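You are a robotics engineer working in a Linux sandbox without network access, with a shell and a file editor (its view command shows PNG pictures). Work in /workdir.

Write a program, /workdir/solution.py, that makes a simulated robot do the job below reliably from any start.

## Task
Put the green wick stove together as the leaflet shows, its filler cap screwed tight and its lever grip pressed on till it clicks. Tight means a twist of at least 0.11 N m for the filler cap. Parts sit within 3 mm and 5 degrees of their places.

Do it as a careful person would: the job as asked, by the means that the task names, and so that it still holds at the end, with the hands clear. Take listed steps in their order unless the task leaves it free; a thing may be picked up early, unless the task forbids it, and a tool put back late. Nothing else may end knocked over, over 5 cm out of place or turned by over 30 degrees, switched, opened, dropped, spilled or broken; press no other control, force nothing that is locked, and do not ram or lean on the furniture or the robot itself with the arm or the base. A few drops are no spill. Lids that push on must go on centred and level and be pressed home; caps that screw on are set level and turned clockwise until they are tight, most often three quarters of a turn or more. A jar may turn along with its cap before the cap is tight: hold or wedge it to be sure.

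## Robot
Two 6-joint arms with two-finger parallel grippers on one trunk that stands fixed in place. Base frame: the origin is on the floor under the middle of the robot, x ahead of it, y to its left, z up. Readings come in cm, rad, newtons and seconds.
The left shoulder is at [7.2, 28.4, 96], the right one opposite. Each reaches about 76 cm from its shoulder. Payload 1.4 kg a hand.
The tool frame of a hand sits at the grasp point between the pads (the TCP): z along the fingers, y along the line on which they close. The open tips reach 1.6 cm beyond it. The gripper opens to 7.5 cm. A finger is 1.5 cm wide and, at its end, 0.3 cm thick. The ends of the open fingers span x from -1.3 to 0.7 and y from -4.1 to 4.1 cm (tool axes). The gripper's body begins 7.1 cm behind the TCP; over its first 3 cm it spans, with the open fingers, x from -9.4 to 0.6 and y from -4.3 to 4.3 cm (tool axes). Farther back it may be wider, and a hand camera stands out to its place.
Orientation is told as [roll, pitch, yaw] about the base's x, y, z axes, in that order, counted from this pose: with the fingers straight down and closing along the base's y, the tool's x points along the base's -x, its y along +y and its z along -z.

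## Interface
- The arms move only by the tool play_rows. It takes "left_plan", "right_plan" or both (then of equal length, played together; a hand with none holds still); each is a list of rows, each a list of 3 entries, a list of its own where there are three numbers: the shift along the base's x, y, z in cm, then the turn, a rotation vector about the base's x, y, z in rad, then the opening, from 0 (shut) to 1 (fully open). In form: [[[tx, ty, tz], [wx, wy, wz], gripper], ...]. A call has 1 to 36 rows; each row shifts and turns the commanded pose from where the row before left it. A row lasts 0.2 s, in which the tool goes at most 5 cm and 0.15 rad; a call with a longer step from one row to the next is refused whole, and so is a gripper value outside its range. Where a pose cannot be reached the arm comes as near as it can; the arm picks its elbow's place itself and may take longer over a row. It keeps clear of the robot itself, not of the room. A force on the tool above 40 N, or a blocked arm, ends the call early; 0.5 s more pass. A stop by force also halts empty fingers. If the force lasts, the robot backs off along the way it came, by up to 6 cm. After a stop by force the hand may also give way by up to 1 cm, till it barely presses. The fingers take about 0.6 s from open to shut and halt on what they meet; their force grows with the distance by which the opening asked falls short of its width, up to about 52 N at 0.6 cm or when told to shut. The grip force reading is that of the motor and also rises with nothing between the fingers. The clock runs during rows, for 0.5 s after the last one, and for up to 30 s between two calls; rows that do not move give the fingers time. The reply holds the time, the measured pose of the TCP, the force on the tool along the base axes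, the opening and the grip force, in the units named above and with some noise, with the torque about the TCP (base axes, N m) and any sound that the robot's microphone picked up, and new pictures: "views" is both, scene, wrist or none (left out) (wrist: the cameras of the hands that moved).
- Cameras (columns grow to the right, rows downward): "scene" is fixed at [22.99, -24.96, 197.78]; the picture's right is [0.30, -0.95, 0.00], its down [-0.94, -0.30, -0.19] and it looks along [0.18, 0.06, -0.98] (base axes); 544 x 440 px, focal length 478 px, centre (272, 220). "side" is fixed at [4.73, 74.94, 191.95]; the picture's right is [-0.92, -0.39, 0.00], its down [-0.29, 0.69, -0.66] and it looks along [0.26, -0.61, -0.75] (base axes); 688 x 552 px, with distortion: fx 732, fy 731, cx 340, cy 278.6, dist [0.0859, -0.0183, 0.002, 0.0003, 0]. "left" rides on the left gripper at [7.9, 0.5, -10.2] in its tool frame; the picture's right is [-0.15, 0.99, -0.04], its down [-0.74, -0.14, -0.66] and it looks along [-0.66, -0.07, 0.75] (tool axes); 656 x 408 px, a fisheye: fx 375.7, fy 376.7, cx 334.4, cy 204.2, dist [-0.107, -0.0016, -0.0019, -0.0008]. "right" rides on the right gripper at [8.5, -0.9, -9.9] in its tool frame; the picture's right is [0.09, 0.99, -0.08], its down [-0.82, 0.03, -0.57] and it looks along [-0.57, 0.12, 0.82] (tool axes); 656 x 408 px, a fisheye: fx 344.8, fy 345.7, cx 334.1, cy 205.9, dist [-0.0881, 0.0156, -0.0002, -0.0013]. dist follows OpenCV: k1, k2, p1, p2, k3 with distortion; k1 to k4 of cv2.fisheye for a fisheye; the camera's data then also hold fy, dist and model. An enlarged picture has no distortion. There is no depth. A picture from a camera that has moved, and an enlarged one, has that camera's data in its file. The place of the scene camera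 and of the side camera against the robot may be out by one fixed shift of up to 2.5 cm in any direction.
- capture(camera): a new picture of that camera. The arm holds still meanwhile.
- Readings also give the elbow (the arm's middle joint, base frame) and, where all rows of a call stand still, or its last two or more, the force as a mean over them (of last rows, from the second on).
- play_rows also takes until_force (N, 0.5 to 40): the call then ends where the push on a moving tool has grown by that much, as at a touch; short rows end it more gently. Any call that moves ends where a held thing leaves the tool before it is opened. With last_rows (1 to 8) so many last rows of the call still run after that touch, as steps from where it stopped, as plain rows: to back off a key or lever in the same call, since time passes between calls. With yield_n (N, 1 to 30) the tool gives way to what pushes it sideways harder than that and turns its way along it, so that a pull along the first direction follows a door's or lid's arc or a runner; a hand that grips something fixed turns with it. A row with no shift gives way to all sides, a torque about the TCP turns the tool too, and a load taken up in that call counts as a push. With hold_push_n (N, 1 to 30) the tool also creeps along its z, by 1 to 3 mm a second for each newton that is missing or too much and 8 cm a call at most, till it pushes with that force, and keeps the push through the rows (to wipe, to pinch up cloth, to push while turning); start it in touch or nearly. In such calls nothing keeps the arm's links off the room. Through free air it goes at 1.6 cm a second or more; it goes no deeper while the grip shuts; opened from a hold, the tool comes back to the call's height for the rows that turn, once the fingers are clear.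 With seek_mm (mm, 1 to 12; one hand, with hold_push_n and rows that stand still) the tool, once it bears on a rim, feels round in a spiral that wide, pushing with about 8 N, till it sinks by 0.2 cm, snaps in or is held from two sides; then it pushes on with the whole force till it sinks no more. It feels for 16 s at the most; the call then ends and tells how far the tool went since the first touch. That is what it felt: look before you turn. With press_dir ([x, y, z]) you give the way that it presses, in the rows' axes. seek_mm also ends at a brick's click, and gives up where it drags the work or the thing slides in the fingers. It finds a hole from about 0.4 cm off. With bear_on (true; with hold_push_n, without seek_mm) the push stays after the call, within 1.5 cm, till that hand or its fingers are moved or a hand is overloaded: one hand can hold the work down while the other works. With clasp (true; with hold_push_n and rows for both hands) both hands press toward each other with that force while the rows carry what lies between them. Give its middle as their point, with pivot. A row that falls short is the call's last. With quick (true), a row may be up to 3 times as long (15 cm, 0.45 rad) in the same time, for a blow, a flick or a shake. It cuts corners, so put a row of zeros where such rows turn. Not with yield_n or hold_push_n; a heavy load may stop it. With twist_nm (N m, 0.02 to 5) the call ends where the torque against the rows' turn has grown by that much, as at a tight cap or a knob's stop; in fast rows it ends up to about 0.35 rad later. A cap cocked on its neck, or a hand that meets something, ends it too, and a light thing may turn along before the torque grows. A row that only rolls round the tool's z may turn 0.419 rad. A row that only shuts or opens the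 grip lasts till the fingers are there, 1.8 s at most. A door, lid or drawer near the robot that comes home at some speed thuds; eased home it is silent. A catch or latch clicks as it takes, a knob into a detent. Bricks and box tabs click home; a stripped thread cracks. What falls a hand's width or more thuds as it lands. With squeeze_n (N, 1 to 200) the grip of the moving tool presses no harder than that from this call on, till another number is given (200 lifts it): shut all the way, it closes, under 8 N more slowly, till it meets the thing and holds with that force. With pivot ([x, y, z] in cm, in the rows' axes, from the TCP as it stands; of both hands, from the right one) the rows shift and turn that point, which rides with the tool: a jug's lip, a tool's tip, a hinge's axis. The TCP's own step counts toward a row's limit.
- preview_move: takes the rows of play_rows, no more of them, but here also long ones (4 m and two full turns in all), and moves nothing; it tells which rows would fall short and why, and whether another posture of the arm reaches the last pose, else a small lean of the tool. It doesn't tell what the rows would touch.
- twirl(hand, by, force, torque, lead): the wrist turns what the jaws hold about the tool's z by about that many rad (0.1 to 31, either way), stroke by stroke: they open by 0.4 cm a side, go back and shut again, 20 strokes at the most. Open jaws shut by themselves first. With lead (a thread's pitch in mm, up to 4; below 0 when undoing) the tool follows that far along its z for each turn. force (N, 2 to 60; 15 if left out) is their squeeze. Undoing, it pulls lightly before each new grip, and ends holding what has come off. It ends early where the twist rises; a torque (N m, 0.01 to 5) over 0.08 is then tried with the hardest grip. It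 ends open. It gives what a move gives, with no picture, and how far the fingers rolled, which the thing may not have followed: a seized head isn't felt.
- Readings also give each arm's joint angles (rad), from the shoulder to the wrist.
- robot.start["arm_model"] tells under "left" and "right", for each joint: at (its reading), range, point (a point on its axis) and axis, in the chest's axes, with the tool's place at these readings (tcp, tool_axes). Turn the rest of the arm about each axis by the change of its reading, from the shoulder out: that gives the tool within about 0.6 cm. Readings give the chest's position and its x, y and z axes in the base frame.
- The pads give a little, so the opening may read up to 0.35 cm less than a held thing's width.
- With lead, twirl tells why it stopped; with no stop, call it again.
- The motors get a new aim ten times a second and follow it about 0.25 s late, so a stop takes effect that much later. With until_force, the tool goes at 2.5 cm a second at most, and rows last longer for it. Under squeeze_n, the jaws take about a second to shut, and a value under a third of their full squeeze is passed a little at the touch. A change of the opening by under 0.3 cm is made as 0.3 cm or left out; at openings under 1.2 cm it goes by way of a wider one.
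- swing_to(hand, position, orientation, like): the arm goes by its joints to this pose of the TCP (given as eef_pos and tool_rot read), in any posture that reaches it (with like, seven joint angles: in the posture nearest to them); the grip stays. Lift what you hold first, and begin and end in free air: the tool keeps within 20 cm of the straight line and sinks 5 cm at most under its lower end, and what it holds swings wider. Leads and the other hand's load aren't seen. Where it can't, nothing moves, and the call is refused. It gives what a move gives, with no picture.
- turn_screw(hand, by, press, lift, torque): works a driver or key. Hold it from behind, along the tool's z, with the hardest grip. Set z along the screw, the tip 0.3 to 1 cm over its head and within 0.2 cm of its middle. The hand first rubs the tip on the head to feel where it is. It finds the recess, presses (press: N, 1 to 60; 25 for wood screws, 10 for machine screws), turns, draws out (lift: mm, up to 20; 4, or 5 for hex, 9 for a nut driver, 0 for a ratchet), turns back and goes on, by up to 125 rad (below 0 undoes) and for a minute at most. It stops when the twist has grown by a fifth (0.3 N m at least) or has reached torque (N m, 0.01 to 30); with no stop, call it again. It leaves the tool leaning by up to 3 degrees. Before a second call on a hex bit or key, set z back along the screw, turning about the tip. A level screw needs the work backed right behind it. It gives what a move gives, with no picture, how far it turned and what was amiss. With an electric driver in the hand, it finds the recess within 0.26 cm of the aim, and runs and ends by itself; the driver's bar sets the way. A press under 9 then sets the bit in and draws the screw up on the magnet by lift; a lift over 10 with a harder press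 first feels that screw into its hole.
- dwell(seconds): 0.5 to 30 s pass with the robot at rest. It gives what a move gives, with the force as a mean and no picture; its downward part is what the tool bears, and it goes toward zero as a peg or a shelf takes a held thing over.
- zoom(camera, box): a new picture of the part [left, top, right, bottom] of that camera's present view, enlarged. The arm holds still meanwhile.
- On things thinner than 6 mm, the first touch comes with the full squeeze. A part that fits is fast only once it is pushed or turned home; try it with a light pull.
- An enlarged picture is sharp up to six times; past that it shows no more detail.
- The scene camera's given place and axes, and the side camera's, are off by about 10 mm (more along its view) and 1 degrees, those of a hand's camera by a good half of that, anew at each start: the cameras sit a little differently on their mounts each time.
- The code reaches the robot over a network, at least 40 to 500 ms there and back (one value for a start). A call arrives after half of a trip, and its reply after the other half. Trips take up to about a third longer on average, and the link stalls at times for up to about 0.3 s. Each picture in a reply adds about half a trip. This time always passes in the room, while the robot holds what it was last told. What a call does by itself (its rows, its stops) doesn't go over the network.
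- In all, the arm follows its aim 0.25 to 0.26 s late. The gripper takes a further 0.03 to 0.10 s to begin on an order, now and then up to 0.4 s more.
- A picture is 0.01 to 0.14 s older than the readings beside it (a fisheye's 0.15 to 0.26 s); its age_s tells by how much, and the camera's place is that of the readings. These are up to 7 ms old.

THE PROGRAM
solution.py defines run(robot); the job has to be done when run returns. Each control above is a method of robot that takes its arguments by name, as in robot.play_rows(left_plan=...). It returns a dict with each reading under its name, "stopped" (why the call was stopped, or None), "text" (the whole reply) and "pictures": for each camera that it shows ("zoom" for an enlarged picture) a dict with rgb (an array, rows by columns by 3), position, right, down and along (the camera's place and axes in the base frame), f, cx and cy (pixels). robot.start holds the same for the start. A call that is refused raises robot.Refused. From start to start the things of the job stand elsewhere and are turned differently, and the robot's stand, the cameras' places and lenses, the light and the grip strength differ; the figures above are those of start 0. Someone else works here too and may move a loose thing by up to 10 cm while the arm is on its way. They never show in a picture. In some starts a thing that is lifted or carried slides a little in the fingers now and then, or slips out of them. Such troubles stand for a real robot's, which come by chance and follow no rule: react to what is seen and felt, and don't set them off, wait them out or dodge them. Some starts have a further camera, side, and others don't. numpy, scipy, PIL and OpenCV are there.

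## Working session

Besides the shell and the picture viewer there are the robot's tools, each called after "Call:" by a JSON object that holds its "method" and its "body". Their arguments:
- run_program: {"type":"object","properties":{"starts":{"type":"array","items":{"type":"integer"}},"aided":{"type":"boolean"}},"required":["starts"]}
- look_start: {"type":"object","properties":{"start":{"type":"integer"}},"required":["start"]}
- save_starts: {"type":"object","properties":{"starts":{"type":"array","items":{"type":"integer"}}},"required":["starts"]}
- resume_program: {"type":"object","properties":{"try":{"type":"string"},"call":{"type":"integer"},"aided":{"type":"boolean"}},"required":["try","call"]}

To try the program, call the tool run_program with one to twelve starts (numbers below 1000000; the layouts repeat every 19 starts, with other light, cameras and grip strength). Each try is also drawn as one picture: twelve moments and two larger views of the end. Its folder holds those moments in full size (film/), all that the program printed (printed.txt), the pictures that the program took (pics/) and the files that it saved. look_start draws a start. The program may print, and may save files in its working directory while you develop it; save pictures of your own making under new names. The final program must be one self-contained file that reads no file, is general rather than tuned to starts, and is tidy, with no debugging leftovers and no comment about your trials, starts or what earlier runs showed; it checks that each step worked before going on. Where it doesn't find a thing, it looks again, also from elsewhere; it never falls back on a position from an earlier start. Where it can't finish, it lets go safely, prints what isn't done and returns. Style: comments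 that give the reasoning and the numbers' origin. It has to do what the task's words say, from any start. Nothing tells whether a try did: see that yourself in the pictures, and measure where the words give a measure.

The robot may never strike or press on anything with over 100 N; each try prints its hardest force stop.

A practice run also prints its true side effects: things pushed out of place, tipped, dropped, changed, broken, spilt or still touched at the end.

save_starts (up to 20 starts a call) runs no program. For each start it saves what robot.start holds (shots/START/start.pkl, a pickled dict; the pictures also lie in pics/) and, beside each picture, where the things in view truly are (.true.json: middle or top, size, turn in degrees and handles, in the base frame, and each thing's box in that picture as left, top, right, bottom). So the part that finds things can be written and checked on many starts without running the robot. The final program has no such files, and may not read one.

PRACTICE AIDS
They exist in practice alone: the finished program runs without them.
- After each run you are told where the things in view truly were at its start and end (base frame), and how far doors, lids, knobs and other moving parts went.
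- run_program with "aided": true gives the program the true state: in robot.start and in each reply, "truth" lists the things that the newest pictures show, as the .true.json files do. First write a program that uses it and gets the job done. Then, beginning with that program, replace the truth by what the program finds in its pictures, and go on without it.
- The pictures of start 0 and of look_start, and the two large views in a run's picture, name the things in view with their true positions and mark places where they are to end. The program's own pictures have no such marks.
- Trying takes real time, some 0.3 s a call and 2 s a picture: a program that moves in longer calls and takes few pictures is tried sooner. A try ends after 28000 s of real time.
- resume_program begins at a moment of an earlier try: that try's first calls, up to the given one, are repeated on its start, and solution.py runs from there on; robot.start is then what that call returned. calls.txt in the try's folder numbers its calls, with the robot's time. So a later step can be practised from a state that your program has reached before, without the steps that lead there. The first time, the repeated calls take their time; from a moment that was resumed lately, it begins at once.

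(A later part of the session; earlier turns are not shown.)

```bash
cd /workdir && cat src/m_handle.py src/l_plan.py
```

```text
from l_plan import *

# ---------------------------------------------------------------------------
# Taking a part and setting it down
# ---------------------------------------------------------------------------

HANGING = spread([0.3, 0.3, 0.7], 0.04)  # what lifting a tight rod may do to its rack


def misfit(part, T):
    """How far a part is from a pose, as a share of the 3 mm and 5 degrees that the task allows.
    Heights count for less: a part that is down is down, and it's the shapes that are off."""
    aim = part.placed(respun(part.name, T, part.T))
    return max(norm((part.middle - aim.middle) * [1, 1, 0.6]) / 0.3,
               norm(between(aim.T, part.T)[3:]) / (5 * DEG))


def in_hand(arm, size):
    """How a held part may have slid and turned between the pads, which fix it across them."""
    return spread(size * np.array([0.4, 0.1, 0.4]), size * np.array([0.05, 0.12, 0.05]),
                  PINCH - arm.held.frame.local[:3, 3])


def holds(arm):
    """The jaws read about 1 mm under a part's width, and up to 3.5 mm."""
    return arm.gap > 0.12 and abs(arm.gap + 0.1 - arm.width) < 0.4


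def take_hold(arm, part, T, tool, hover):
    """Aim from so high over the tool's pose, come down and shut the jaws on the part at T."""
    arm.settle(shifted(tool, hover * UP), 0.15, PINCH)
    arm.droop = arm.lead
    arm.slide(shifted(tool, 0.3 * UP), 1.0)
    arm.settle(tool, 0.08, PINCH, tries=5)
    held = inv(arm.T) @ T
    arm.set_gap(0)
    if not holds(arm):
        arm.set_gap(0)  # the gripper is late at times
    if not holds(arm):
        arm.world.mislay(part)
        raise Trouble(f"the jaws missed the {part.name}")
    arm.held = part
    part.frame.put(arm, arm.T @ held, NO_SLACK)
    part.frame.loosen(spread([0.08, 0.15, 0.08], 0.03, PINCH - held[:3, 3]))


def draw_out(world, arm, rack):
    """Lift a rod out of its rack. A post may sit so tight that the rack comes along: then it is
    held just clear of the table, until the rack has slid off it by its own weight."""
    rod, start, rise = arm.held, arm.T, 0.9
    try:
        for _ in range(45):  # that takes about 15 minutes
            arm.lift(shifted(start, (arm.T[2, 3] - start[2, 3] + rise) * UP), 1.0)
            if not world.look({rack: HANGING, rod: in_hand(arm, 0.5)})[0]:
                raise Trouble(f"it can't be seen whether the {rod.name} comes out of its rack")
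            hang = extent(rack)[:, 2].min() - world.level
            if rack.own(rod.T[:3, 3])[2] > 5.7:
                return
            if rod.name == "wick" and rack.T[2, 3] > world.level + 0.4:
                break
            for _ in range(2 * int(hang > 0.3)):
                world.call("dwell", seconds=30)
                rod.frame.loosen(in_hand(arm, 0.2))  # it creeps in the fingers, too
            rise = 5.0 if rod.name == "wick" else max(0.9 - hang, 0) if hang > 0.15 else 1.5
        raise Trouble(f"the {rod.name} doesn't come out of its rack")
    except Trouble:
        if holds(arm) and rack.own(rod.T[:3, 3])[2] < 4.5:
            arm.slide(start, 0.7)
            let_go(world, arm, rack.frame, rod.T, 2.5)
        raise


def let_go(world, arm, base, T, gap):
    part, arm.held = arm.held, None
    part.frame.put(base, T, spread([0.08, 0.08, 0.12], 0.012))
    arm.set_gap(gap)
    return part


def come_down(world, arm, T):
    """Someone may move a thing while the arm is on its way. So it halts over the height of all
    loose things, as far as it reaches, and looks round before it goes down among them."""
    rises = np.arange(0, max(world.level + 13.5 - T[2, 3], 0) + 1)
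    poses = shifted(T, rises[:, None] * UP)
    free = room(world, arm, arm.joints(poses), 1.0)
    fine = (arm.leeway(poses) > LEEWAY) & (free > free[0] - 0.25) | (rises == 0)
    travel(world, arm, poses[fine][-1])
    near = [part for part in world.on(world.table) if norm(part.middle - T[:3, 3]) < part.radius + 25]
    for part in displaced(world, near, [arm.side, *world.fixed]):
        world.lose(part)
    if rises[fine][-1] > 1:
        travel(world, arm, T)


def pick(world, move):
    arm, part, source = move.arm, move.part, move.source
    grasp, before, rack = source.grasp(move.index), part.T, world.owner(source.base)
    planned, posture = source.T @ grasp, inv(part.T) @ source.T
    arm.opening, arm.width = source.gaps[move.index[1]], grasps(part)[2][move.index[1]]
    come_down(world, arm, shifted(planned, 4.5 * UP))
    slacks = {rack: NUDGED, part: IN_RACK} if rack else {part: NUDGED}
    if world.look(slacks)[0] is False:
        world.lose(rack or part)
    seen = respun(part.name, part.T, before) @ posture
    tool = seen @ grasp
    if norm(between(planned, tool)[:3]) > 1.2:
        raise Trouble(f"the {part.name} has moved")
    tips = hand_balls(arm.opening)
    lowest = np.min(apply(tool, tips[:, :3])[:, 2] - tips[:, 3])
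    tool = shifted(tool, max(world.level + 0.1 - lowest, 0) * UP)
    take_hold(arm, part, seen, tool, 2.8)
    if rack and rack is not world.tank:
        draw_out(world, arm, rack)
    elif not source.is_fast:
        arm.lift(shifted(arm.T, (source.depth + 2.3) * UP))


class Delivery:
    """Bringing a held part down on a place."""

    def __init__(self, world, arm, target):
        self.world, self.arm, self.part, self.target = world, arm, arm.held, target
        self.base, self.index = world.owner(target.base), (world.arms.index(arm), *AS_HELD)
        self.grasp, self.aside = None, np.zeros(3)

    def tool(self, height):
        """The tool's pose that has the part so high over its place."""
        held, T = self.part.frame.local, self.target.T
        T = respun(self.part.name, T, T @ self.grasp @ held)
        return shifted(T, self.aside + height * UP) @ inv(held)

    @property
    def height(self):
        return self.part.T[2, 3] - self.target.T[2, 3]

    @property
    def foot(self):
        return self.part.frame.local[:3, 3]

    def look(self, slack):
        """Look at the part and at what it goes on; whether the part is where it should be."""
        part, base = self.part, self.base
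        points = np.r_[extent(part), self.target.T[:3, 3] + circle(6, 8, min(self.target.depth, 9))]
        verdicts = self.world.look({base: NUDGED, part: slack} if base else {part: slack}, points)
        if base and verdicts[0] is False:
            self.world.lose(base)
        return verdicts[-1] is not False

    def check(self):
        """Look how the part is held now, as it may slide; gives how far that moved the aim."""
        before = self.tool(0)
        if not (self.look(in_hand(self.arm, 1)) or self.look(in_hand(self.arm, 3))):
            raise Trouble(f"it can't be seen how the {self.part.name} sits in the hand")
        return norm(between(before, self.tool(0)) * [1, 1, 1, 4, 4, 4])

    def aim(self):
        """Choose the hand's heading at the place, for the grasp as it truly is."""
        old = self.target
        self.target = Place(self.world, self.part, old.base, old.local, old.drop)
        if self.target.serves[self.index] <= 0:
            raise Trouble(f"the {self.part.name} can't be set down as it is held")
        self.grasp = self.target.grasp(self.index)

    def approach(self):
        for _ in range(4):
            self.aim()
            travel(self.world, self.arm, self.tool(self.target.depth + 2.5))
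            if self.check() < 1.0:
                return
        raise Trouble(f"the {self.part.name} keeps sliding in the hand")

    def align(self, height):
        for _ in range(3):
            self.arm.settle(self.tool(height + 0.8), 0.15, self.foot)
            moved = self.check()
            if moved < 0.3:
                break
        if moved > 0.6:  # something gives way before the hand: don't chase it
            raise Trouble(f"the place for the {self.part.name} doesn't keep still")
        self.arm.settle(self.tool(height + 0.35), 0.05, self.foot)
        self.arm.droop = self.arm.lead

    def sink(self, start, end):
        """Lower the part, the first bit by itself; False if something stops it. Friction makes
        the arm lag by up to 0.6 cm, so twice that much strain means a touch (of some 5 N)."""
        for height in np.linspace(max(start - 0.6, end), end, int((start - end) / 2.5) + 2):
            self.arm.slide(self.tool(height), 0.7)
            while self.height > height + 0.3:
                if self.arm.strain[2] < -1.3:
                    self.arm.relax()
                    return self.part.name in RODS and self.height < 1.3  # then it's the bottom
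                self.arm.slide(self.tool(height), 0.7)
        return True

    def lower(self, end):
        """Down to that height, with a look and a fresh aim before each narrow passage. The two
        big sleeves have theirs on the burner plate."""
        gates = [self.target.depth] + [0.8] * int(self.target.depth > 9.5 * self.part.scale)
        for gate, stop in zip(gates, [gate + 1.0 for gate in gates[1:]] + [end]):
            for turn in range(5):
                self.aside = polar(0.15 * (turn > 1), 2.1 * turn)  # feel round if it doesn't go in
                self.align(gate)
                if self.sink(gate, stop):
                    break
            else:
                raise Trouble(f"the {self.part.name} doesn't go in")

    def fit(self):
        """Bring the part home and see that it is there before it is let go."""
        end = self.target.drop + (0.3 if self.part.name == "wick" else 0.1)
        for turn in range(3):
            self.lower(end)
            self.arm.settle(self.tool(end), 0.06, self.foot, tries=3)
            self.check()
            if misfit(self.part, shifted(self.target.T, end * UP)) < 0.7 + 0.3 * turn:
                return
            self.arm.slide(self.tool(self.target.depth + 0.8))
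        raise Trouble(f"the {self.part.name} doesn't sit right")

    def release(self, height=0.0):
        part, target = self.part, self.target
        rest = shifted(respun(part.name, target.T, part.T), height * UP)
        rest[:2, 3] = part.T[:2, 3]
        let_go(self.world, self.arm, target.base, rest, target.gaps[-1])
        self.arm.slide(shifted(self.arm.T, 4.5 * UP))
        if not self.look(play(part)):
            self.world.lose(part)

    def run(self):
        self.approach()
        self.fit()
        self.release()


class Fastening(Delivery):
    """What gets fast on the tank is never lifted once it is on, or the tank would come along."""

    @property
    def is_on(self):
        return norm(self.part.T[:3, 3] - self.target.T[:3, 3]) < self.target.depth + 0.5

    def run(self):
        try:
            if self.is_on:
                self.aim()
            else:
                self.approach()
                self.lower(self.START)
            self.fasten()
        finally:
            if self.arm.held and self.is_on:
                self.arm.relax()
                self.release(max(self.height, 0))


class Pressing(Fastening):
    START = 0.5  # the grip slides down its pin freely until it is 3 mm from home

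    def fasten(self):
        arm, sounds = self.arm, self.world.sounds
        # The pin is outside the tank's foot. A push that leans inward doesn't tip the tank.
        way = -UP - 0.1 * self.base.T[:3, 0]
        for force in range(3, 36, 3):  # push fits take up to about 25 N
            arm.bear(self.tool(self.height), force * way, self.foot, rest=2)
            clicked = any("snap" in sound or "click" in sound for sound in sounds)
            if clicked:
                break
        for share in (0.6, 0.3):
            arm.bear(self.tool(self.height), share * force * way, self.foot)
        if not clicked:
            raise Trouble("the grip doesn't click")


class Screwing(Fastening):
    """The cap takes nearly three turns. The neck is mostly too far for a hand that points
    straight down, so the tilted hand is led round it, stroke by stroke."""

    START = 1.0  # on the neck's rim
    TIGHT = 0.22  # N m over the free run: twice what is asked, and 7 times the reading's noise
    PUSH = 4.0  # N: makes the thread catch, and keeps the tank from turning along

    def headings(self, heading, step):
        """The headings that the hand can go through from this one on, that way round."""
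        free = self.target.free[self.index[:3]]
        onward = (heading + step * np.arange(1, 20)) % len(YAWS)
        return list(itertools.takewhile(lambda next_: free[next_] > 0.6 * free.max(), onward))

    def regrip(self, heading):
        """Let go, swing back and take hold again, at the height that the cap has come to."""
        arm, cap, target = self.arm, self.part, self.target
        arm.relax()
        rest = shifted(target.T, max(self.height, 0) * UP)
        let_go(self.world, arm, target.base, rest, target.gaps[-1])
        back = [heading] + self.headings(heading, 1)
        arm.follow(arm.joints(shifted(rest, 1.5 * UP) @ target.grasps[-1, 0, back]), 4.0)
        if not self.look(spread([0.15, 0.15, 0.3], 0.04)):
            self.world.lose(cap)
        self.grasp = target.grasps[-1, 0, back[-1]]
        take_hold(arm, cap, cap.T, shifted(target.T, self.height * UP) @ self.grasp, 1.5)
        return back[-1]

    def fasten(self):
        arm, heading, twists = self.arm, self.target.heading(self.index), []
        while len(twists) < 6 * len(YAWS):
            stroke = self.headings(heading, -1)
            for heading in stroke or [heading]:
                self.grasp = self.target.grasps[-1, 0, heading]
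                arm.bear(self.tool(self.height), -self.PUSH * UP, self.foot)
                twists.append(arm.moment[2])
                free_run = np.clip(np.median(twists), -0.1, 0.1)  # the joints' friction
                if np.sum(twists[-6:] - free_run > self.TIGHT) >= 2 and self.height < 0.35:
                    return
            heading = self.regrip(heading)
        raise Trouble("the cap doesn't get tight")
from k_survey import *

# ---------------------------------------------------------------------------
# Choosing the arm and the grasp
# ---------------------------------------------------------------------------

PINCH = np.array([0, 0, 0.8])  # on the tool: half way from its centre point to the fingertips
# For a hand heading along the part's x: where it may pinch, the width there, and the free space
# that each open finger gets. The hand may come from any heading, so sleeves are taken by their
# wall and rings by their band at the side, where the fingers lie along it.
PINCHES = {
    "grip": ([(0, 0, 1.7), (0, 0, 1.4)], (2.1, 2.8), 0.65),
    "cap": ([(0, 0, 1.45)], 3.2, 0.85),
    "wick": ([(0, 0, 10.1)], 0.9, 0.65),
    "narrow sleeve": ([(0, 0, 6.0)], 5.7, 0.9),
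    "spreader": ([(0, 0, 2.3)], 1.4, 0.8),
    "wide sleeve": ([(0, -4.78, 7.8), (0, 4.78, 7.8)], 0.3, 0.63),
    "shield": ([(0, -6.0, 9.25), (0, 6.0, 9.25)], 0.3, 0.53),
    "post": ([(0, 0, 12.9), (0, 0, 13.7)], 1.18, 0.65),
    "ring": ([(0, -8.65, 1.9), (0, 8.65, 1.9)], 4.64, 0.9),
    "stand": ([(0, -7.5, 1.15), (0, 7.5, 1.15)], 1.1, 0.7),
}
SPARE_ON_SEAT = {"shield": 0.18, "cap": 0.35}  # the wide sleeve and the burner plate are close by
YAWS, TILTS = np.arange(48) * 7.5 * DEG, np.arange(-18, 19) * 7.5 * DEG
AS_HELD = (-1, 0, 0)  # where `grasps` lists the one that a part is in
GOOD = 0.5  # a quality above which no detour is worth looking for


@functools.lru_cache(None)
def pinch_poses(name, scale):
    """Tool poses in a part's frame, by pinch, tilt and heading; which of them have the hand
    clear of the rest of the part; and the width of each pinch."""
    points, width, spare = PINCHES[name]
    ahead = pose(scale * np.array(points)[:, None, None], hand_axes(0.0, TILTS[:, None]))
    usable = np.ones((len(points), len(TILTS), len(YAWS)), bool)
    if name == "grip":  # its second pinch is from end to end, which there are but two ways of
        ahead[1, :2, 0, :3, :3] = about(0, np.array([-90, 90]) * DEG) @ FINGERS_DOWN
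        usable[1, 2:] = False
    tools = upright((0, 0, 0), YAWS) @ ahead @ pose(-PINCH)
    balls, part = hand_balls(np.max(width) + 2 * spare), Thing(name, SHAPES[name], np.eye(4), scale)
    usable &= clearance([part], apply(tools, balls[:, :3]), balls[:, 3], 0.3) > 0.1
    return tools, usable, scale * np.broadcast_to(width, len(points))


def grasps(part):
    """Those, and for a part in a hand one more pinch: the true one."""
    tools, usable, widths = pinch_poses(part.name, round(part.scale * 200) / 200)
    if isinstance(part.frame.parent, Arm):
        tools = np.r_[tools, 0 * tools[:1] + upright((0, 0, 0), YAWS) @ inv(part.frame.local)]
        usable, widths = np.r_[usable, np.zeros_like(usable[:1])], [*widths, part.frame.parent.width]
        usable[AS_HELD[:2]] = True
    return tools, usable, widths


def quality(world, arm, part, tools, rise, gap, taken):
    """How well each of these tool poses serves to grasp a part, with a straight way `rise` cm up
    from it: about 1 with ample joint leeway and room round the hand, 0 if it can't be done.
    A grasp that is taken already has known errors, so it needs less margin."""
    balls, result = hand_balls(gap), np.zeros(len(tools))
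    if gap < 3.1:  # farther back, jaws that shut on something thin might catch a rod as well
        balls = np.r_[balls, hand_balls(0)]
    centres, radii = balls[:, :3], balls[:, 3]
    leeway = np.minimum(arm.leeway(tools), arm.leeway(shifted(tools, rise * UP))) + 0.04 * taken
    heights = tools[:, 2, :3] @ centres.T + tools[:, 2, 3:] - radii - world.level
    # A pinch may be up to 0.6 cm shallower, so as to keep the tips off the table.
    body, tips = heights[:, centres[:, 2] < -3].min(1), heights.min(1) + 0.6
    keep = (leeway > LEEWAY) & (body > 0.8 - 0.4 * taken) & (tips > 0)
    if not keep.any():
        return result
    tools = tools[keep]
    rising = apply(tools, centres) + np.multiply.outer([0, 2, 4.5], UP)[:, None, None]
    read = apply(arm.as_read(arm.joints(tools)), centres)  # by this the robot keeps off itself
    free = np.minimum(clearance(world.things(part), rising, radii, 1.0).min(0) + 0.25 * taken,
                      clearance([TRUNK], read, radii, 1.0) + 0.3)
    scores = np.clip([leeway[keep] / 0.3, free / 0.5, body[keep] / 2], 0, 2)
    # Among those that serve, an upright hand with level jaws is the best.
    awkward = 0.1 * np.arccos(np.clip(-tools[:, 2, 2], -1, 1)) + np.abs(tools[:, 2, 1]).clip(0, 0.2)
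    result[keep] = ((free > 0.05) * np.minimum(scores.min(0), tips[keep] / 0.6).clip(0, 1)
                    * (0.8 + 0.05 * scores.sum(0) - awkward))
    return result


class Place:
    """A pose of a part on a base frame, and how well each arm grasps it there, or `drop` cm over
    it. `depth` is how far the part has to rise to be free."""

    def __init__(self, world, part, base, local, drop=0.0, share=1.0):
        self.part, self.base, self.local, self.drop = part, base, local, drop
        self.is_seat = base is world.tank.frame
        self.is_fast = self.is_seat and part.name in FASTENED
        self.depth = part.scale * (SEAT_DEPTH[part.name] if self.is_seat else
                                   HOLE_DEPTH if world.owner(base) else 0.5)
        points, _, spare = PINCHES[part.name]
        spare = SPARE_ON_SEAT.get(part.name, spare) if self.is_seat else spare
        self.grasps, usable, widths = grasps(part)
        self.gaps = [round(min(width + 2 * spare, FULL_GAP), 1) for width in widths]
        self.free = self.each = np.zeros((2, *usable.shape))
        for side, pinch in np.ndindex(2, len(widths)):
            tools, taken = shifted(self.T, drop * UP) @ self.grasps[pinch], pinch == len(points)
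            use = usable[pinch] & (np.abs(tools[..., 2, 1]) < 0.35 + 0.3 * taken)
            self.each[side, pinch][use] = (1 - 0.04 * pinch) * quality(
                world, world.arms[side], part, tools[use], self.depth - drop + 2.5,
                self.gaps[pinch], taken)
        if part.name == "post" and base in [rack.frame for rack in world.named("long rack")]:
            self.each[:, 1:] = 0  # while a tight post is drawn, it creeps 1 cm out of the fingers
        if self.is_fast and part.name == "cap":  # the longer the clockwise stroke, the better
            ahead = [np.roll(self.free, steps, -1) for steps in range(12)]
            self.each = np.minimum.accumulate(ahead).mean(0)
        # Grasps that the part's symmetry makes the same count as the best of them.
        repeats = SYMMETRY.get(part.name, len(YAWS))
        self.serves = share * self.each.reshape(*self.each.shape[:-1], repeats, -1).max(-2)
        if base in world.arms:
            self.serves[:] = 0
            self.serves[(world.arms.index(base), *AS_HELD)] = 1

    @property
    def T(self):
        return self.base.T @ self.local

    def heading(self, index):
        """The best of the headings that count as one in `serves`."""
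        same = np.arange(index[3], len(YAWS), self.serves.shape[-1])
        return same[self.each[index[:3]][same].argmax()]

    def grasp(self, index):
        return self.grasps[index[1], index[2], self.heading(index)]


class Move:
    """Carrying a part from one place to another; `worth` says how good each grasp is there."""

    def __init__(self, world, source, target, worth, discount=1.0):
        both = np.minimum(source.serves, worth) * (1 + 0.05 * (source.serves + worth))
        # After a mishap, don't insist on the very same grasp.
        both *= 1 - 0.1 * min(world.mishaps, 4) * world.random.random(both.shape)
        self.index = np.unravel_index(both.argmax(), both.shape)
        self.value, self.arm = discount * both[self.index], world.arms[self.index[0]]
        self.part, self.source, self.target = source.part, source, target


def present_place(world, part):
    return Place(world, part, part.frame.parent, part.frame.local)


def postures(world, part):
    """Its present place. Of a rod that lies, the other end may be the top as well, and a short
    part that lies swivels into jaws that are somewhat askew."""
    yield present_place(world, part)
    if part.frame.parent is world.table and abs(part.T[2, 2]) < 0.5:
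        turns = [np.pi] if part.name in RODS else [0.35, -0.35] * (part.name in FASTENED)
        for turn in turns:
            T = upright(part.middle, turn) @ shifted(part.T, -part.middle)
            yield Place(world, part, world.table, inv(world.table.T) @ T, share=abs(np.cos(turn)) ** 4)


def free_spots(world, part, count):
    """Roomy spots on the table. It surely reaches as far as the things that stood on it."""
    spots = np.insert(lattice(*WORK_AREA, 1.5), 2, world.level, 1)
    spots = spots[np.max(spots[:, :2] @ world.top[:, :2].T + world.top[:, 2], 1) < -3]
    column = spots[:, None] + np.multiply.outer([1, 4, 7, 10], UP)
    free = clearance(world.things(part), column, 0.0, part.radius + 6) - part.radius
    for thing in world.named("tank", "ring", "stand", "shield", "wide sleeve"):  # nor inside these
        if thing is not part:
            free[norm(spots - thing.T[:3, 3]) < norm(thing.shape.extent[0, :2])] = 0
    spots, free, chosen = spots[free > 1], free[free > 1], []
    apart = 30 - 0.5 * norm(spots[:, :2] - [35, 0])  # first where both arms reach well
    for _ in range(min(count, len(spots))):
        chosen.append(spots[np.argmax(np.minimum(apart, 14) + free - 0.15 * spots[:, 0])])
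        apart = np.minimum(apart if len(chosen) > 1 else np.inf, norm(spots - chosen[-1]))
    return chosen


def stopovers(world, part):
    """Places at which a part can be let go and taken anew. Rods stand only in a rack."""
    for base, local in vacancies(world, part):
        if base is not world.tank and (part.name, base.name) != ("post", "long rack"):
            yield Place(world, part, base.frame, local)
    rests = [np.eye(4)] * (part.name not in RODS)
    rests += [lying(part.name)] * int(part.name in ROLLERS and part.T[2, 2] < 0.7)
    for place, rest in itertools.product(free_spots(world, part, 12), rests):
        count = 1 + 3 * (part.name in SYMMETRY) if rest[2, 2] > 0.9 else 12
        for yaw in np.arange(count) * 2 * np.pi / SYMMETRY.get(part.name, 1) / count:
            T = upright(place, yaw) @ pose(rest[:3, 3] * part.scale, rest[:3, :3])
            yield Place(world, part, world.table, inv(world.table.T) @ T)


def detour(world, sources, targets):
    """The first of up to four moves that bring a part to a target by way of stopovers."""
    stops, moves = list(stopovers(world, sources[0].part)), []
    worth = np.max([target.serves for target in targets], 0)
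    for discount in (0.6, 0.4, 0.27) if stops else ():
        worths = [np.minimum(stop.serves, np.minimum(stop.serves, worth).max()) for stop in stops]
        moves += [Move(world, source, *pair, discount)
                  for pair in zip(stops, worths) for source in sources]
        worth = np.max(worths, 0)
    return moves


def clearing(world, source):
    """Moves that set a loose part aside which keeps the hands from the source."""
    part = source.part
    for other in world.on(world.table):
        near = norm(other.middle - part.middle) < other.radius + part.radius + 12
        if other is part or other.name not in PINCHES or not near:
            continue
        world.parts.remove(other)
        freed = present_place(world, part).serves.max()
        world.parts.append(other)
        if freed > source.serves.max() + 0.3:
            start = present_place(world, other)
            yield from (Move(world, start, stop, stop.serves, 0.25 * freed)
                        for stop in stopovers(world, other)
                        if norm(stop.T[:3, 3] - part.middle) > other.radius + 15)


def best_move(moves, part):
    move = max(moves, key=lambda move: move.value, default=None)
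    if move is None or move.value <= 0:
        raise Trouble(f"no hand can get the {part.name} to a place")
    return move


def next_move(world, parts, seat):
    """The best way to get one of these like parts to the seat, or nearer to it."""
    # A socket far behind the shield may only be reached by letting the post fall the last cm.
    targets = [Place(world, parts[0], world.tank.frame, seat, drop, 1 - 0.6 * drop)
               for drop in ((0.0, 1.0) if parts[0].name == "post" else (0.0,))]
    sources, moves = [], []
    for source in itertools.chain.from_iterable(postures(world, part) for part in parts):
        sources.append(source)
        moves += [Move(world, source, target, target.serves) for target in targets]
        if max(move.value for move in moves) > 0.95:
            break
    source = max(sources, key=lambda source: source.serves.max())
    if max(move.value for move in moves) < GOOD and not source.is_fast:
        moves += detour(world, [each for each in sources if each.part is source.part], targets)
        moves += clearing(world, source) if source.serves.max() < GOOD else []
    return best_move(moves, parts[0])
```

```bash
cd /workdir && cat src/g_arm.py src/h_world.py
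```

```text
from f_parts import *

# ---------------------------------------------------------------------------
# An arm: where it truly is, and how to get it somewhere
# ---------------------------------------------------------------------------

FULL_GAP = 7.5
# Sections through a finger, from pictures of it: z, x from and to, y from and to its inner face.
FINGER = np.array([(-5.8, -8.85, 0.56, 0.4, 2.7), (-3.8, -4.39, 0.55, 0.24, 1.9),
                   (-1.16, -1.94, 0.53, 0.08, 0.79), (1.55, -0.57, 0.55, 0.0, 0.3)])


class Trouble(Exception):
    """A step didn't work out."""


@functools.lru_cache(64)
def hand_shape(gap):
    pieces = [block([(x, side * (gap / 2 + y), section[0]) for section in pair
                     for x in section[1:3] for y in section[3:]], BLACK)
              for side in (-1, 1) for pair in zip(FINGER, FINGER[1:])]
    half = max(4.5, gap / 2 + 2.9)
    return Shape(*pieces, box((-9.4, 0.6), (-half, half), (-9.2, -5.8), BLACK, edges=False))


@functools.lru_cache(64)
def hand_balls(gap):
    """The hand as rows of x, y, z and radius: motor, camera and its stalk, body, fingers."""
    balls = [(-4.4, 0, z, 3.2) for z in (-11, -14, -17)] + [(9.6, 0, -12, 2.2), (8.4, 0, -10.5, 1.6)]
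    balls += [(x, 0, -12.2, 1.2) for x in (0, 2, 4, 6)]
    half = max(3.2, gap / 2 + 1.6)
    balls += [(x, y, -7.7, 1.6) for x in np.linspace(-8, -0.8, 4) for y in np.linspace(-half, half, 4)]
    for z in (1.42, 0.9, 0.3, -0.4, -1.16, -2, -2.9, -3.8, -4.8, -5.8):
        x0, x1, y0, y1 = (np.interp(z, FINGER[:, 0], column) for column in FINGER.T[1:])
        r = (y1 - y0) / 2
        balls += [(x, side * (gap / 2 + y0 + r), z, r)
                  for x in np.linspace(x0 + r, x1 - r, 3 if z > -4 else 4) for side in (-1, 1)]
    return np.array(balls)


def camera_pose(picture):
    axes = np.transpose([picture["right"], picture["down"], picture["along"]])
    return pose(picture["position"], rot(rotvec(axes)))


class Arm:
    """The readings come from the motors. The true tool pose T follows from them with the arm's
    foot, its joints' zeros and a little play in each joint, all unknowns of the belief."""

    PLAY = np.diag(np.square([0.0012, 0.001, 0.0012, 0.0022, 0.0022, 0.002]))  # scatter of fixes
    LASH = 0.0015  # rad by which the turntable trails its motor, which no weight takes up
    STIFFNESS = np.array([80, 80, 80, 10, 10, 10])  # N m per rad: force read against joint lag

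    def __init__(self, world, side):
        start, belief = world.robot.start, world.belief
        self.world, self.side, self.belief = world, side, belief
        self.outward = 1 if side == "left" else -1
        self.linkage = Linkage(start, side)
        self.foot = Frame(belief, None, self.linkage.foot, spread(0.75, 0.012))
        self.zeros, self.play = belief.take(spread(0.03, 0.03)), belief.take(self.PLAY)
        self.held, self.width = None, 0.0  # the part in the jaws, and how wide it is there
        self.lash, self.q = 0.0, None
        self.read(start)
        mount = inv(self.as_read(self.q)) @ camera_pose(start["pictures"][side])
        self.camera = Frame(belief, self, mount, spread(0.5, 0.009))
        self.opening = FULL_GAP
        # The soft joints trail their command: in free air by `droop`, and by more under a force.
        self.command, self.droop = self.as_read(self.q), np.zeros(6)

    def read(self, reply):
        axes = Rotation.from_euler("xyz", reply[self.side + "_tool_rot"]).as_matrix()
        tool = pose(reply[self.side + "_eef_pos"], axes @ FINGERS_DOWN)
        q = self.linkage.inverse(inv(self.linkage.foot) @ tool)
        if self.q is not None:
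            self.lash = np.clip(self.lash - (q[0] - self.q[0]), -self.LASH, self.LASH)
            self.belief.fade(self.play, np.exp(-0.003 - norm(q - self.q) / 0.8), self.PLAY)
        self.q, self.links = q, q + self.linkage.sag(q) + [self.lash, 0, 0, 0, 0, 0]
        self.gap = reply[self.side + "_finger_gap"]
        self.force = np.array(reply[self.side + "_ft_force"], float)
        self.moment = np.array(reply[self.side + "_moment"], float)

    def as_read(self, q):
        return self.linkage.foot @ self.linkage.forward(q)

    @property
    def angles(self):
        return self.links + self.belief.x[self.zeros] + self.belief.x[self.play]

    @property
    def T(self):
        return self.foot.T @ self.linkage.forward(self.angles)

    def twists(self):
        J, foot = self.foot.twists(), self.foot.T
        _, points, axes = self.linkage.chain(self.angles)
        J[:, self.play] = J[:, self.zeros] = turning(axes @ foot[:3, :3].T, apply(foot, points))
        return J

    def joints(self, T):
        """The readings at which the tool truly is at T."""
        q = self.linkage.inverse(inv(self.foot.T) @ T) - (self.angles - self.links)
        return q - self.linkage.sag(q) - [self.lash, 0, 0, 0, 0, 0]

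    def leeway(self, T):
        straight = self.linkage.inverse(inv(self.foot.T) @ T)[..., 2] - self.linkage.limits[2, 0]
        return np.minimum(self.linkage.leeway(self.joints(T)), straight)

    def balls(self, q, on_tool):
        """Centres and radii for the links and for balls that ride on the tool, at readings q."""
        tool, points, _ = self.linkage.chain(q + self.angles - self.q)
        mix = np.maximum(0, 1 - np.abs(np.r_[np.linspace(1.4, 3, 9), 3.5][:, None] - np.arange(6)))
        centres = np.concatenate([mix @ points, apply(tool, on_tool[:, :3])], -2)
        return apply(self.foot.T, centres), np.r_[np.full(len(mix), 4.8), on_tool[:, 3]]

    @property
    def lead(self):
        return self.linkage.inverse(inv(self.linkage.foot) @ self.command) - self.q

    @property
    def strain(self):
        """The cm by which the tool would move if nothing held it back."""
        return between(self.as_read(self.q), self.as_read(self.q + self.lead - self.droop))[:3]

    def play_rows(self, commands, rest=1, **options):
        """Command these poses, one in each row, and add some still rows."""
        commands = [self.command, *commands]
        commands = np.array(commands + commands[-1:] * rest)
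        for first in range(0, len(commands) - 1, 36):
            batch = commands[first:first + 37]
            rows = [[step[:3], step[3:], float(self.opening / FULL_GAP)]
                    for step in between(batch[:-1], batch[1:]).tolist()]
            reply = self.world.call("play_rows", **{self.side + "_plan": rows}, **options)
            self.command = batch[-1]
            if reply["stopped"] or "out of reach" in reply["text"]:
                self.command, self.droop = self.as_read(self.q), np.zeros(6)
                raise Trouble(reply["stopped"] or f"the {self.side} arm fell short")

    def follow(self, path, pace, **options):
        """Go through the readings in `path` at `pace` cm a row, easing in and out."""
        path = np.concatenate([[self.q], np.reshape(path, (-1, 6))]) + self.lead
        fine = np.concatenate([np.linspace(a, b, 20) for a, b in zip(path, path[1:])])
        steps = between(self.as_read(fine[:-1]), self.as_read(fine[1:]))
        # 36 cm to the radian keeps a turn within its limit as long as a shift is.
        way = np.r_[0, np.cumsum(np.maximum(norm(steps[:, :3]), 36 * norm(steps[:, 3:])))]
        ease = [0.3, 0.6] if way[-1] > 2 * pace else []
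        rows = np.cumsum(ease + [1] * int(way[-1] / pace + 1 - 2 * sum(ease)) + ease[::-1])
        stops = np.transpose([np.interp(rows / rows[-1] * way[-1], way, joint) for joint in fine.T])
        self.play_rows(self.as_read(stops), **options)

    def slide(self, T, pace=1.5, **options):
        """Go in a straight line."""
        line = nudge(self.T, np.linspace(0, between(self.T, T), 6)[1:])
        self.follow(self.joints(line), pace, **options)

    def lift(self, T, pace=1.5):
        """Go straight up to T. A load makes the arm sag, which a second go makes up for."""
        self.slide(T, pace)
        if T[2, 3] - self.T[2, 3] > 0.3:
            self.slide(T, pace)

    def bear(self, T, force, point, **options):
        """Go to T and press with a force at that point of the tool. Each joint is commanded just
        as far beyond as its spring needs, so that the soft wrist doesn't fold under the load."""
        lead = self.droop + self.linkage.torques(self.q, force, point) / self.STIFFNESS
        self.follow(self.joints(T) + lead - self.lead, 3.0, **options)

    def relax(self):
        """Take the strain out of the joints."""
        self.follow(self.q + self.droop - self.lead, 2.0)

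    def settle(self, T, within, point=(0, 0, 0), tries=8):
        """Friction leaves the soft joints a little off their aim: correct until that point of
        the tool is within so many cm of where T puts it. Returns how far off it is."""
        for turn in range(tries + 1):
            miss = norm((apply(self.T, point) - apply(T, point)) * [1, 1, 0.5])
            miss = max(miss, 6 * norm(between(self.T, T)[3:]))
            if miss < within * (1 + 0.15 * turn) or turn == tries:
                return miss
            if turn and norm(self.strain) > 2.2:
                self.relax()
                raise Trouble(f"something is in the {self.side} hand's way")
            self.follow(self.joints(T), 2.0)

    def set_gap(self, gap):
        self.opening = gap
        self.play_rows([], rest=2)
from g_arm import *

# ---------------------------------------------------------------------------
# The room as the cameras have shown it
# ---------------------------------------------------------------------------

# The robot's own shelf and mast, measured in the scene camera's pictures.
TRUNK = Thing("trunk", Shape(box((-6.5, 16.8), (-44, 44), (79, 89), BLACK, edges=False),
                             box((-6.5, 1), (-3.5, 3.5), (89, 170), BLACK, edges=False)), np.eye(4))
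NO_SLACK = np.zeros((6, 6))
NUDGED = spread([0.5, 0.5, 0.01], [0.001, 0.001, 0.05])  # what a touch may do to a standing thing


def extent(*things):
    return np.concatenate([thing.at(thing.shape.extent) for thing in things])


class Part(Thing):
    """A thing whose pose is a frame of the belief."""

    def __init__(self, world, name, parent, T, doubt):
        self.world, self.name, self.shape = world, name, SHAPES[name]
        self.frame = Frame(world.belief, parent, inv(parent.T) @ T, doubt)
        self.known = False  # whether it has ever been found
        self.refuted = []  # poses at which it seemed to be since it went missing, but wasn't
        self.like_post = 0.0  # for a rod: by how much a post suits its picture better than a wick
        self.seat = None  # its place on the tank, once it is well in it

    @property
    def T(self):
        return self.frame.T

    @property
    def scale(self):
        return 1.0 if self.name == "leaflet" else self.world.scale


class World:
    def __init__(self, robot):
        self.robot, self.belief, self.random = robot, Belief(), np.random.default_rng(0)
        self.parts, self.missing, self.tank, self.sounds = [], [], None, []
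        self.mishaps = 0  # since the last part went into its place
        self.top = None  # the edges of the area in which there surely is table
        # Only where the search begins: a table of the usual height, parts of about their size.
        self.table = Frame(self.belief, None, pose([0, 0, 74]), spread([0, 0, 1.2], 0))
        self.size = self.belief.take(spread([0.04, 0, 0], 0)).start
        self.arms = [Arm(self, "left"), Arm(self, "right")]
        self.cameras = {arm.side: arm.camera for arm in self.arms}
        for name in sorted({"scene", "side"} & set(robot.start["pictures"])):
            given = camera_pose(robot.start["pictures"][name])
            self.cameras[name] = Frame(self.belief, None, given, spread(1.8, 0.018))

    @property
    def scale(self):
        return 0.96 + self.belief.x[self.size]

    @property
    def fixed(self):
        return list(self.cameras)[2:]

    @property
    def level(self):
        return self.table.T[2, 3]

    def call(self, control, **arguments):
        try:
            reply = getattr(self.robot, control)(**arguments)
        except self.robot.Refused as refusal:
            raise Trouble(str(refusal)) from refusal
        self.sounds += [line for line in reply["text"].splitlines() if "heard" in line]
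        for arm in self.arms if control != "zoom" else ():
            arm.read(reply)
        return reply

    def other(self, arm):
        return self.arms[arm is self.arms[0]]

    def named(self, *names):
        return [part for part in self.parts if part.name in names]

    def on(self, frame):
        return [part for part in self.parts if part.frame.parent is frame]

    def owner(self, frame):
        return next((part for part in self.parts if part.frame is frame), None)

    def mislay(self, part):
        part.frame.put(self.table, part.T, NO_SLACK)
        self.parts.remove(part)
        self.missing.append(part)

    def lose(self, part):
        """Note that a part isn't where it was believed to be, and break off the step."""
        self.mislay(part)
        raise Trouble(f"the {part.name} isn't where it was")

    def add(self, name, parent, T, doubt):
        self.parts.append(Part(self, name, parent, T, doubt))
        return self.parts[-1]

    def things(self, *without):
        return [TRUNK] + [part.placed(part.T) for part in self.parts if part not in without]

    def scenery(self, *without):
        """All that can hide something from a camera."""
        things = self.things(*without)
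        for arm in self.arms:
            things.append(Balls(*arm.balls(arm.q, hand_balls(0)[:4])))
            things.append(Thing("hand", hand_shape(round(arm.gap, 1)), arm.T))
            if arm.held and arm.held.radius > 4:  # between the pads it lies in deep shadow
                things.append(Balls(apply(arm.T, [(0, 0, 0.4)]), np.array([1.7])))
        return things

    def zoom(self, name, window):
        picture = self.call("zoom", camera=name, box=[float(edge) for edge in window])
        return View(name, picture["pictures"]["zoom"], self.cameras[name].T)

    def close_up(self, name, points, margin=0.02):
        """An enlarged view of these points with `margin` rad to spare; None if out of sight."""
        lens = self.robot.start["pictures"][name]
        size = np.array(lens["rgb"].shape[1::-1])
        local = apply(inv(self.cameras[name].T), points)
        off_axis = np.minimum(np.arctan2(norm(local[:, :2]), local[:, 2]), 1.3)
        if lens.get("model") == "fisheye":
            off_axis *= 1 + lens["dist"][0] * off_axis ** 2
        else:
            off_axis = np.tan(off_axis)
        pixels = lens["f"] * off_axis[:, None] * unit(local[:, :2]) + [lens["cx"], lens["cy"]]
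        low, high = np.maximum(pixels.min(0), 0), np.minimum(pixels.max(0), size)
        if np.any(high < low + 2):
            return None
        # No finer than the sixfold that is sharp, nor than the shapes are true (14 cm a picture).
        half = max(np.max(high - low) / 2 + margin * lens["f"], size.min() / 12,
                   7 * lens["f"] / np.median(norm(local)))
        middle = (low + high) / 2
        return self.zoom(name, [*np.maximum(middle - half, 0), *np.minimum(middle + half, size)])

    def sensitivity(self, camera, part):
        """How the step of a part as a camera sees it depends on the belief."""
        J = part.frame.twists() - camera.twists()
        H = np.concatenate([J[:3] + np.cross(J[3:].T, part.T[:3, 3]).T, J[3:], 0 * J[:3]])
        H[6, self.size] = part.name != "leaflet"
        return H

    def doubt(self, view, part, slack=NO_SLACK):
        """The covariance of that step, if the part may have moved by `slack` on its parent."""
        H = self.sensitivity(self.cameras[view.name], part)
        own = H[:, part.frame.slot]
        swelling = 0.02 + 0.4 / view.detail(part.middle)
        return (H @ self.belief.P @ H.T + own @ slack @ own.T
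                + np.diag(np.square([0.012] * 3 + [0.0007] * 3 + [0.001] + [swelling] * 2)))

    def absorb(self, view, part, fit):
        """The iterated Kalman update from one fit."""
        belief, camera = self.belief, self.cameras[view.name]
        x, T, scale = belief.x.copy(), part.T, part.scale
        for _ in range(3):
            back = view.T @ inv(camera.T)
            axes = np.eye(STEP)
            axes[:3, :3] = axes[3:6, 3:6] = back[:3, :3]
            H, doubt = axes @ self.sensitivity(camera, part), axes @ self.doubt(view, part) @ axes.T
            base = np.r_[between(T, back @ part.T), part.scale - scale, 0, 0] - H @ (belief.x - x)
            gain = belief.P @ H.T @ np.linalg.inv(fit.information @ doubt + np.eye(STEP))
            belief.x = x + gain @ (fit.pull - fit.information @ base)
        belief.P -= gain @ (fit.information @ H @ belief.P)
        belief.P = (belief.P + belief.P.T) / 2
        view.T = camera.T

    def match(self, view, part, slack):
        """The best fit of a part near where it is believed; None if it can't be seen there."""
        view.T = self.cameras[view.name].T
        thing, others, doubt = part.placed(part.T), self.scenery(part), self.doubt(view, part, slack)
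        outline = Outline(view, thing, others, most=150)
        if len(outline) < 15 or outline.share < 0.12:
            return None
        fit = Fit(view, thing, others, doubt, np.zeros(STEP), (6, 4, 3, 2, 2))
        for step in rough_steps(view, thing, others, doubt) if fit.support < 0.85 else ():
            found = Fit(view, thing, others, doubt, step, (9, 6, 4, 3, 2, 2))
            if found.support > fit.support + 0.04 and found.count > fit.count / 2:
                fit = found
            if fit.support > 0.8:
                break
        slides = part.name in RODS and part.frame.parent in self.arms
        return lengthwise(view, thing, others, doubt, fit) if slides else fit

    def sight(self, view, part, slack=NO_SLACK, need=0.55):
        """Learn from a view of a part, which may have moved by `slack`. True if the picture
        bears it out, False if it doesn't, None if the part is hidden from this camera."""
        fit = view and self.match(view, part, slack)
        if fit is None:
            return None
        if fit.support < need:
            return False
        if fit.surprise(self.doubt(view, part, slack)) + 4 < fit.surprise(self.doubt(view, part)):
            if fit.support < 0.65 or (fit.outline.share < 0.25 and fit.count < 150):
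                return None  # too poor a glimpse to prove a move
            part.frame.loosen(slack)
        self.absorb(view, part, fit)
        return True

    def locate(self, views, part, slack):
        """Whether the views bear a part out; None if none shows its place. One view alone may be
        fooled. So if they disagree or show a move, each gets its turn to lead, once the part is
        kept to its place, and the outcome counts that suits them all best."""
        belief, outcomes = self.belief, []
        x, P, guess = belief.x, belief.P, part.frame.guess
        for lead, leeway in [*((lead, slack) for lead in range(len(views))), (0, NO_SLACK)]:
            belief.x, belief.P, part.frame.guess, votes = x.copy(), P.copy(), guess, []
            for view in views[lead:] + views[:lead]:
                verdict = self.sight(view, part, leeway / 9 ** sum(votes))
                votes += [] if verdict is None else [verdict]
            if not outcomes and all(votes) and part.frame.guess is guess:
                return bool(votes) or None
            margins = np.array([self.margin(view, part) for view in views])
            outcomes.append((margins, belief.x, belief.P, part.frame.guess))
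        margins, belief.x, belief.P, part.frame.guess = max(outcomes, key=lambda it: it[0].sum())
        return bool(np.maximum(margins, -0.2).sum() >= 0)  # a clear view outweighs a blind one

    def margin(self, view, part):
        """The share of a part's edges that a view shows just where they are believed to be, less
        the share that may come about by chance."""
        view.T = self.cameras[view.name].T
        fit = Fit(view, part.placed(part.T), self.scenery(part), self.doubt(view, part),
                  np.zeros(STEP), (3, 2))
        return fit.support - 0.6 if fit.count >= 15 and fit.outline.share >= 0.12 else 0.0

    def look(self, slacks, points=None, cameras=None):
        """Locate parts, each of which may have moved by its slack, with the nearest camera first."""
        points = extent(*slacks) if points is None else points
        names = sorted(cameras or self.cameras,
                       key=lambda name: norm(self.cameras[name].T[:3, 3] - points.mean(0)))
        views = list(filter(None, (self.close_up(name, points) for name in names)))
        return [self.locate(views, part, slack) for part, slack in slacks.items()]
```

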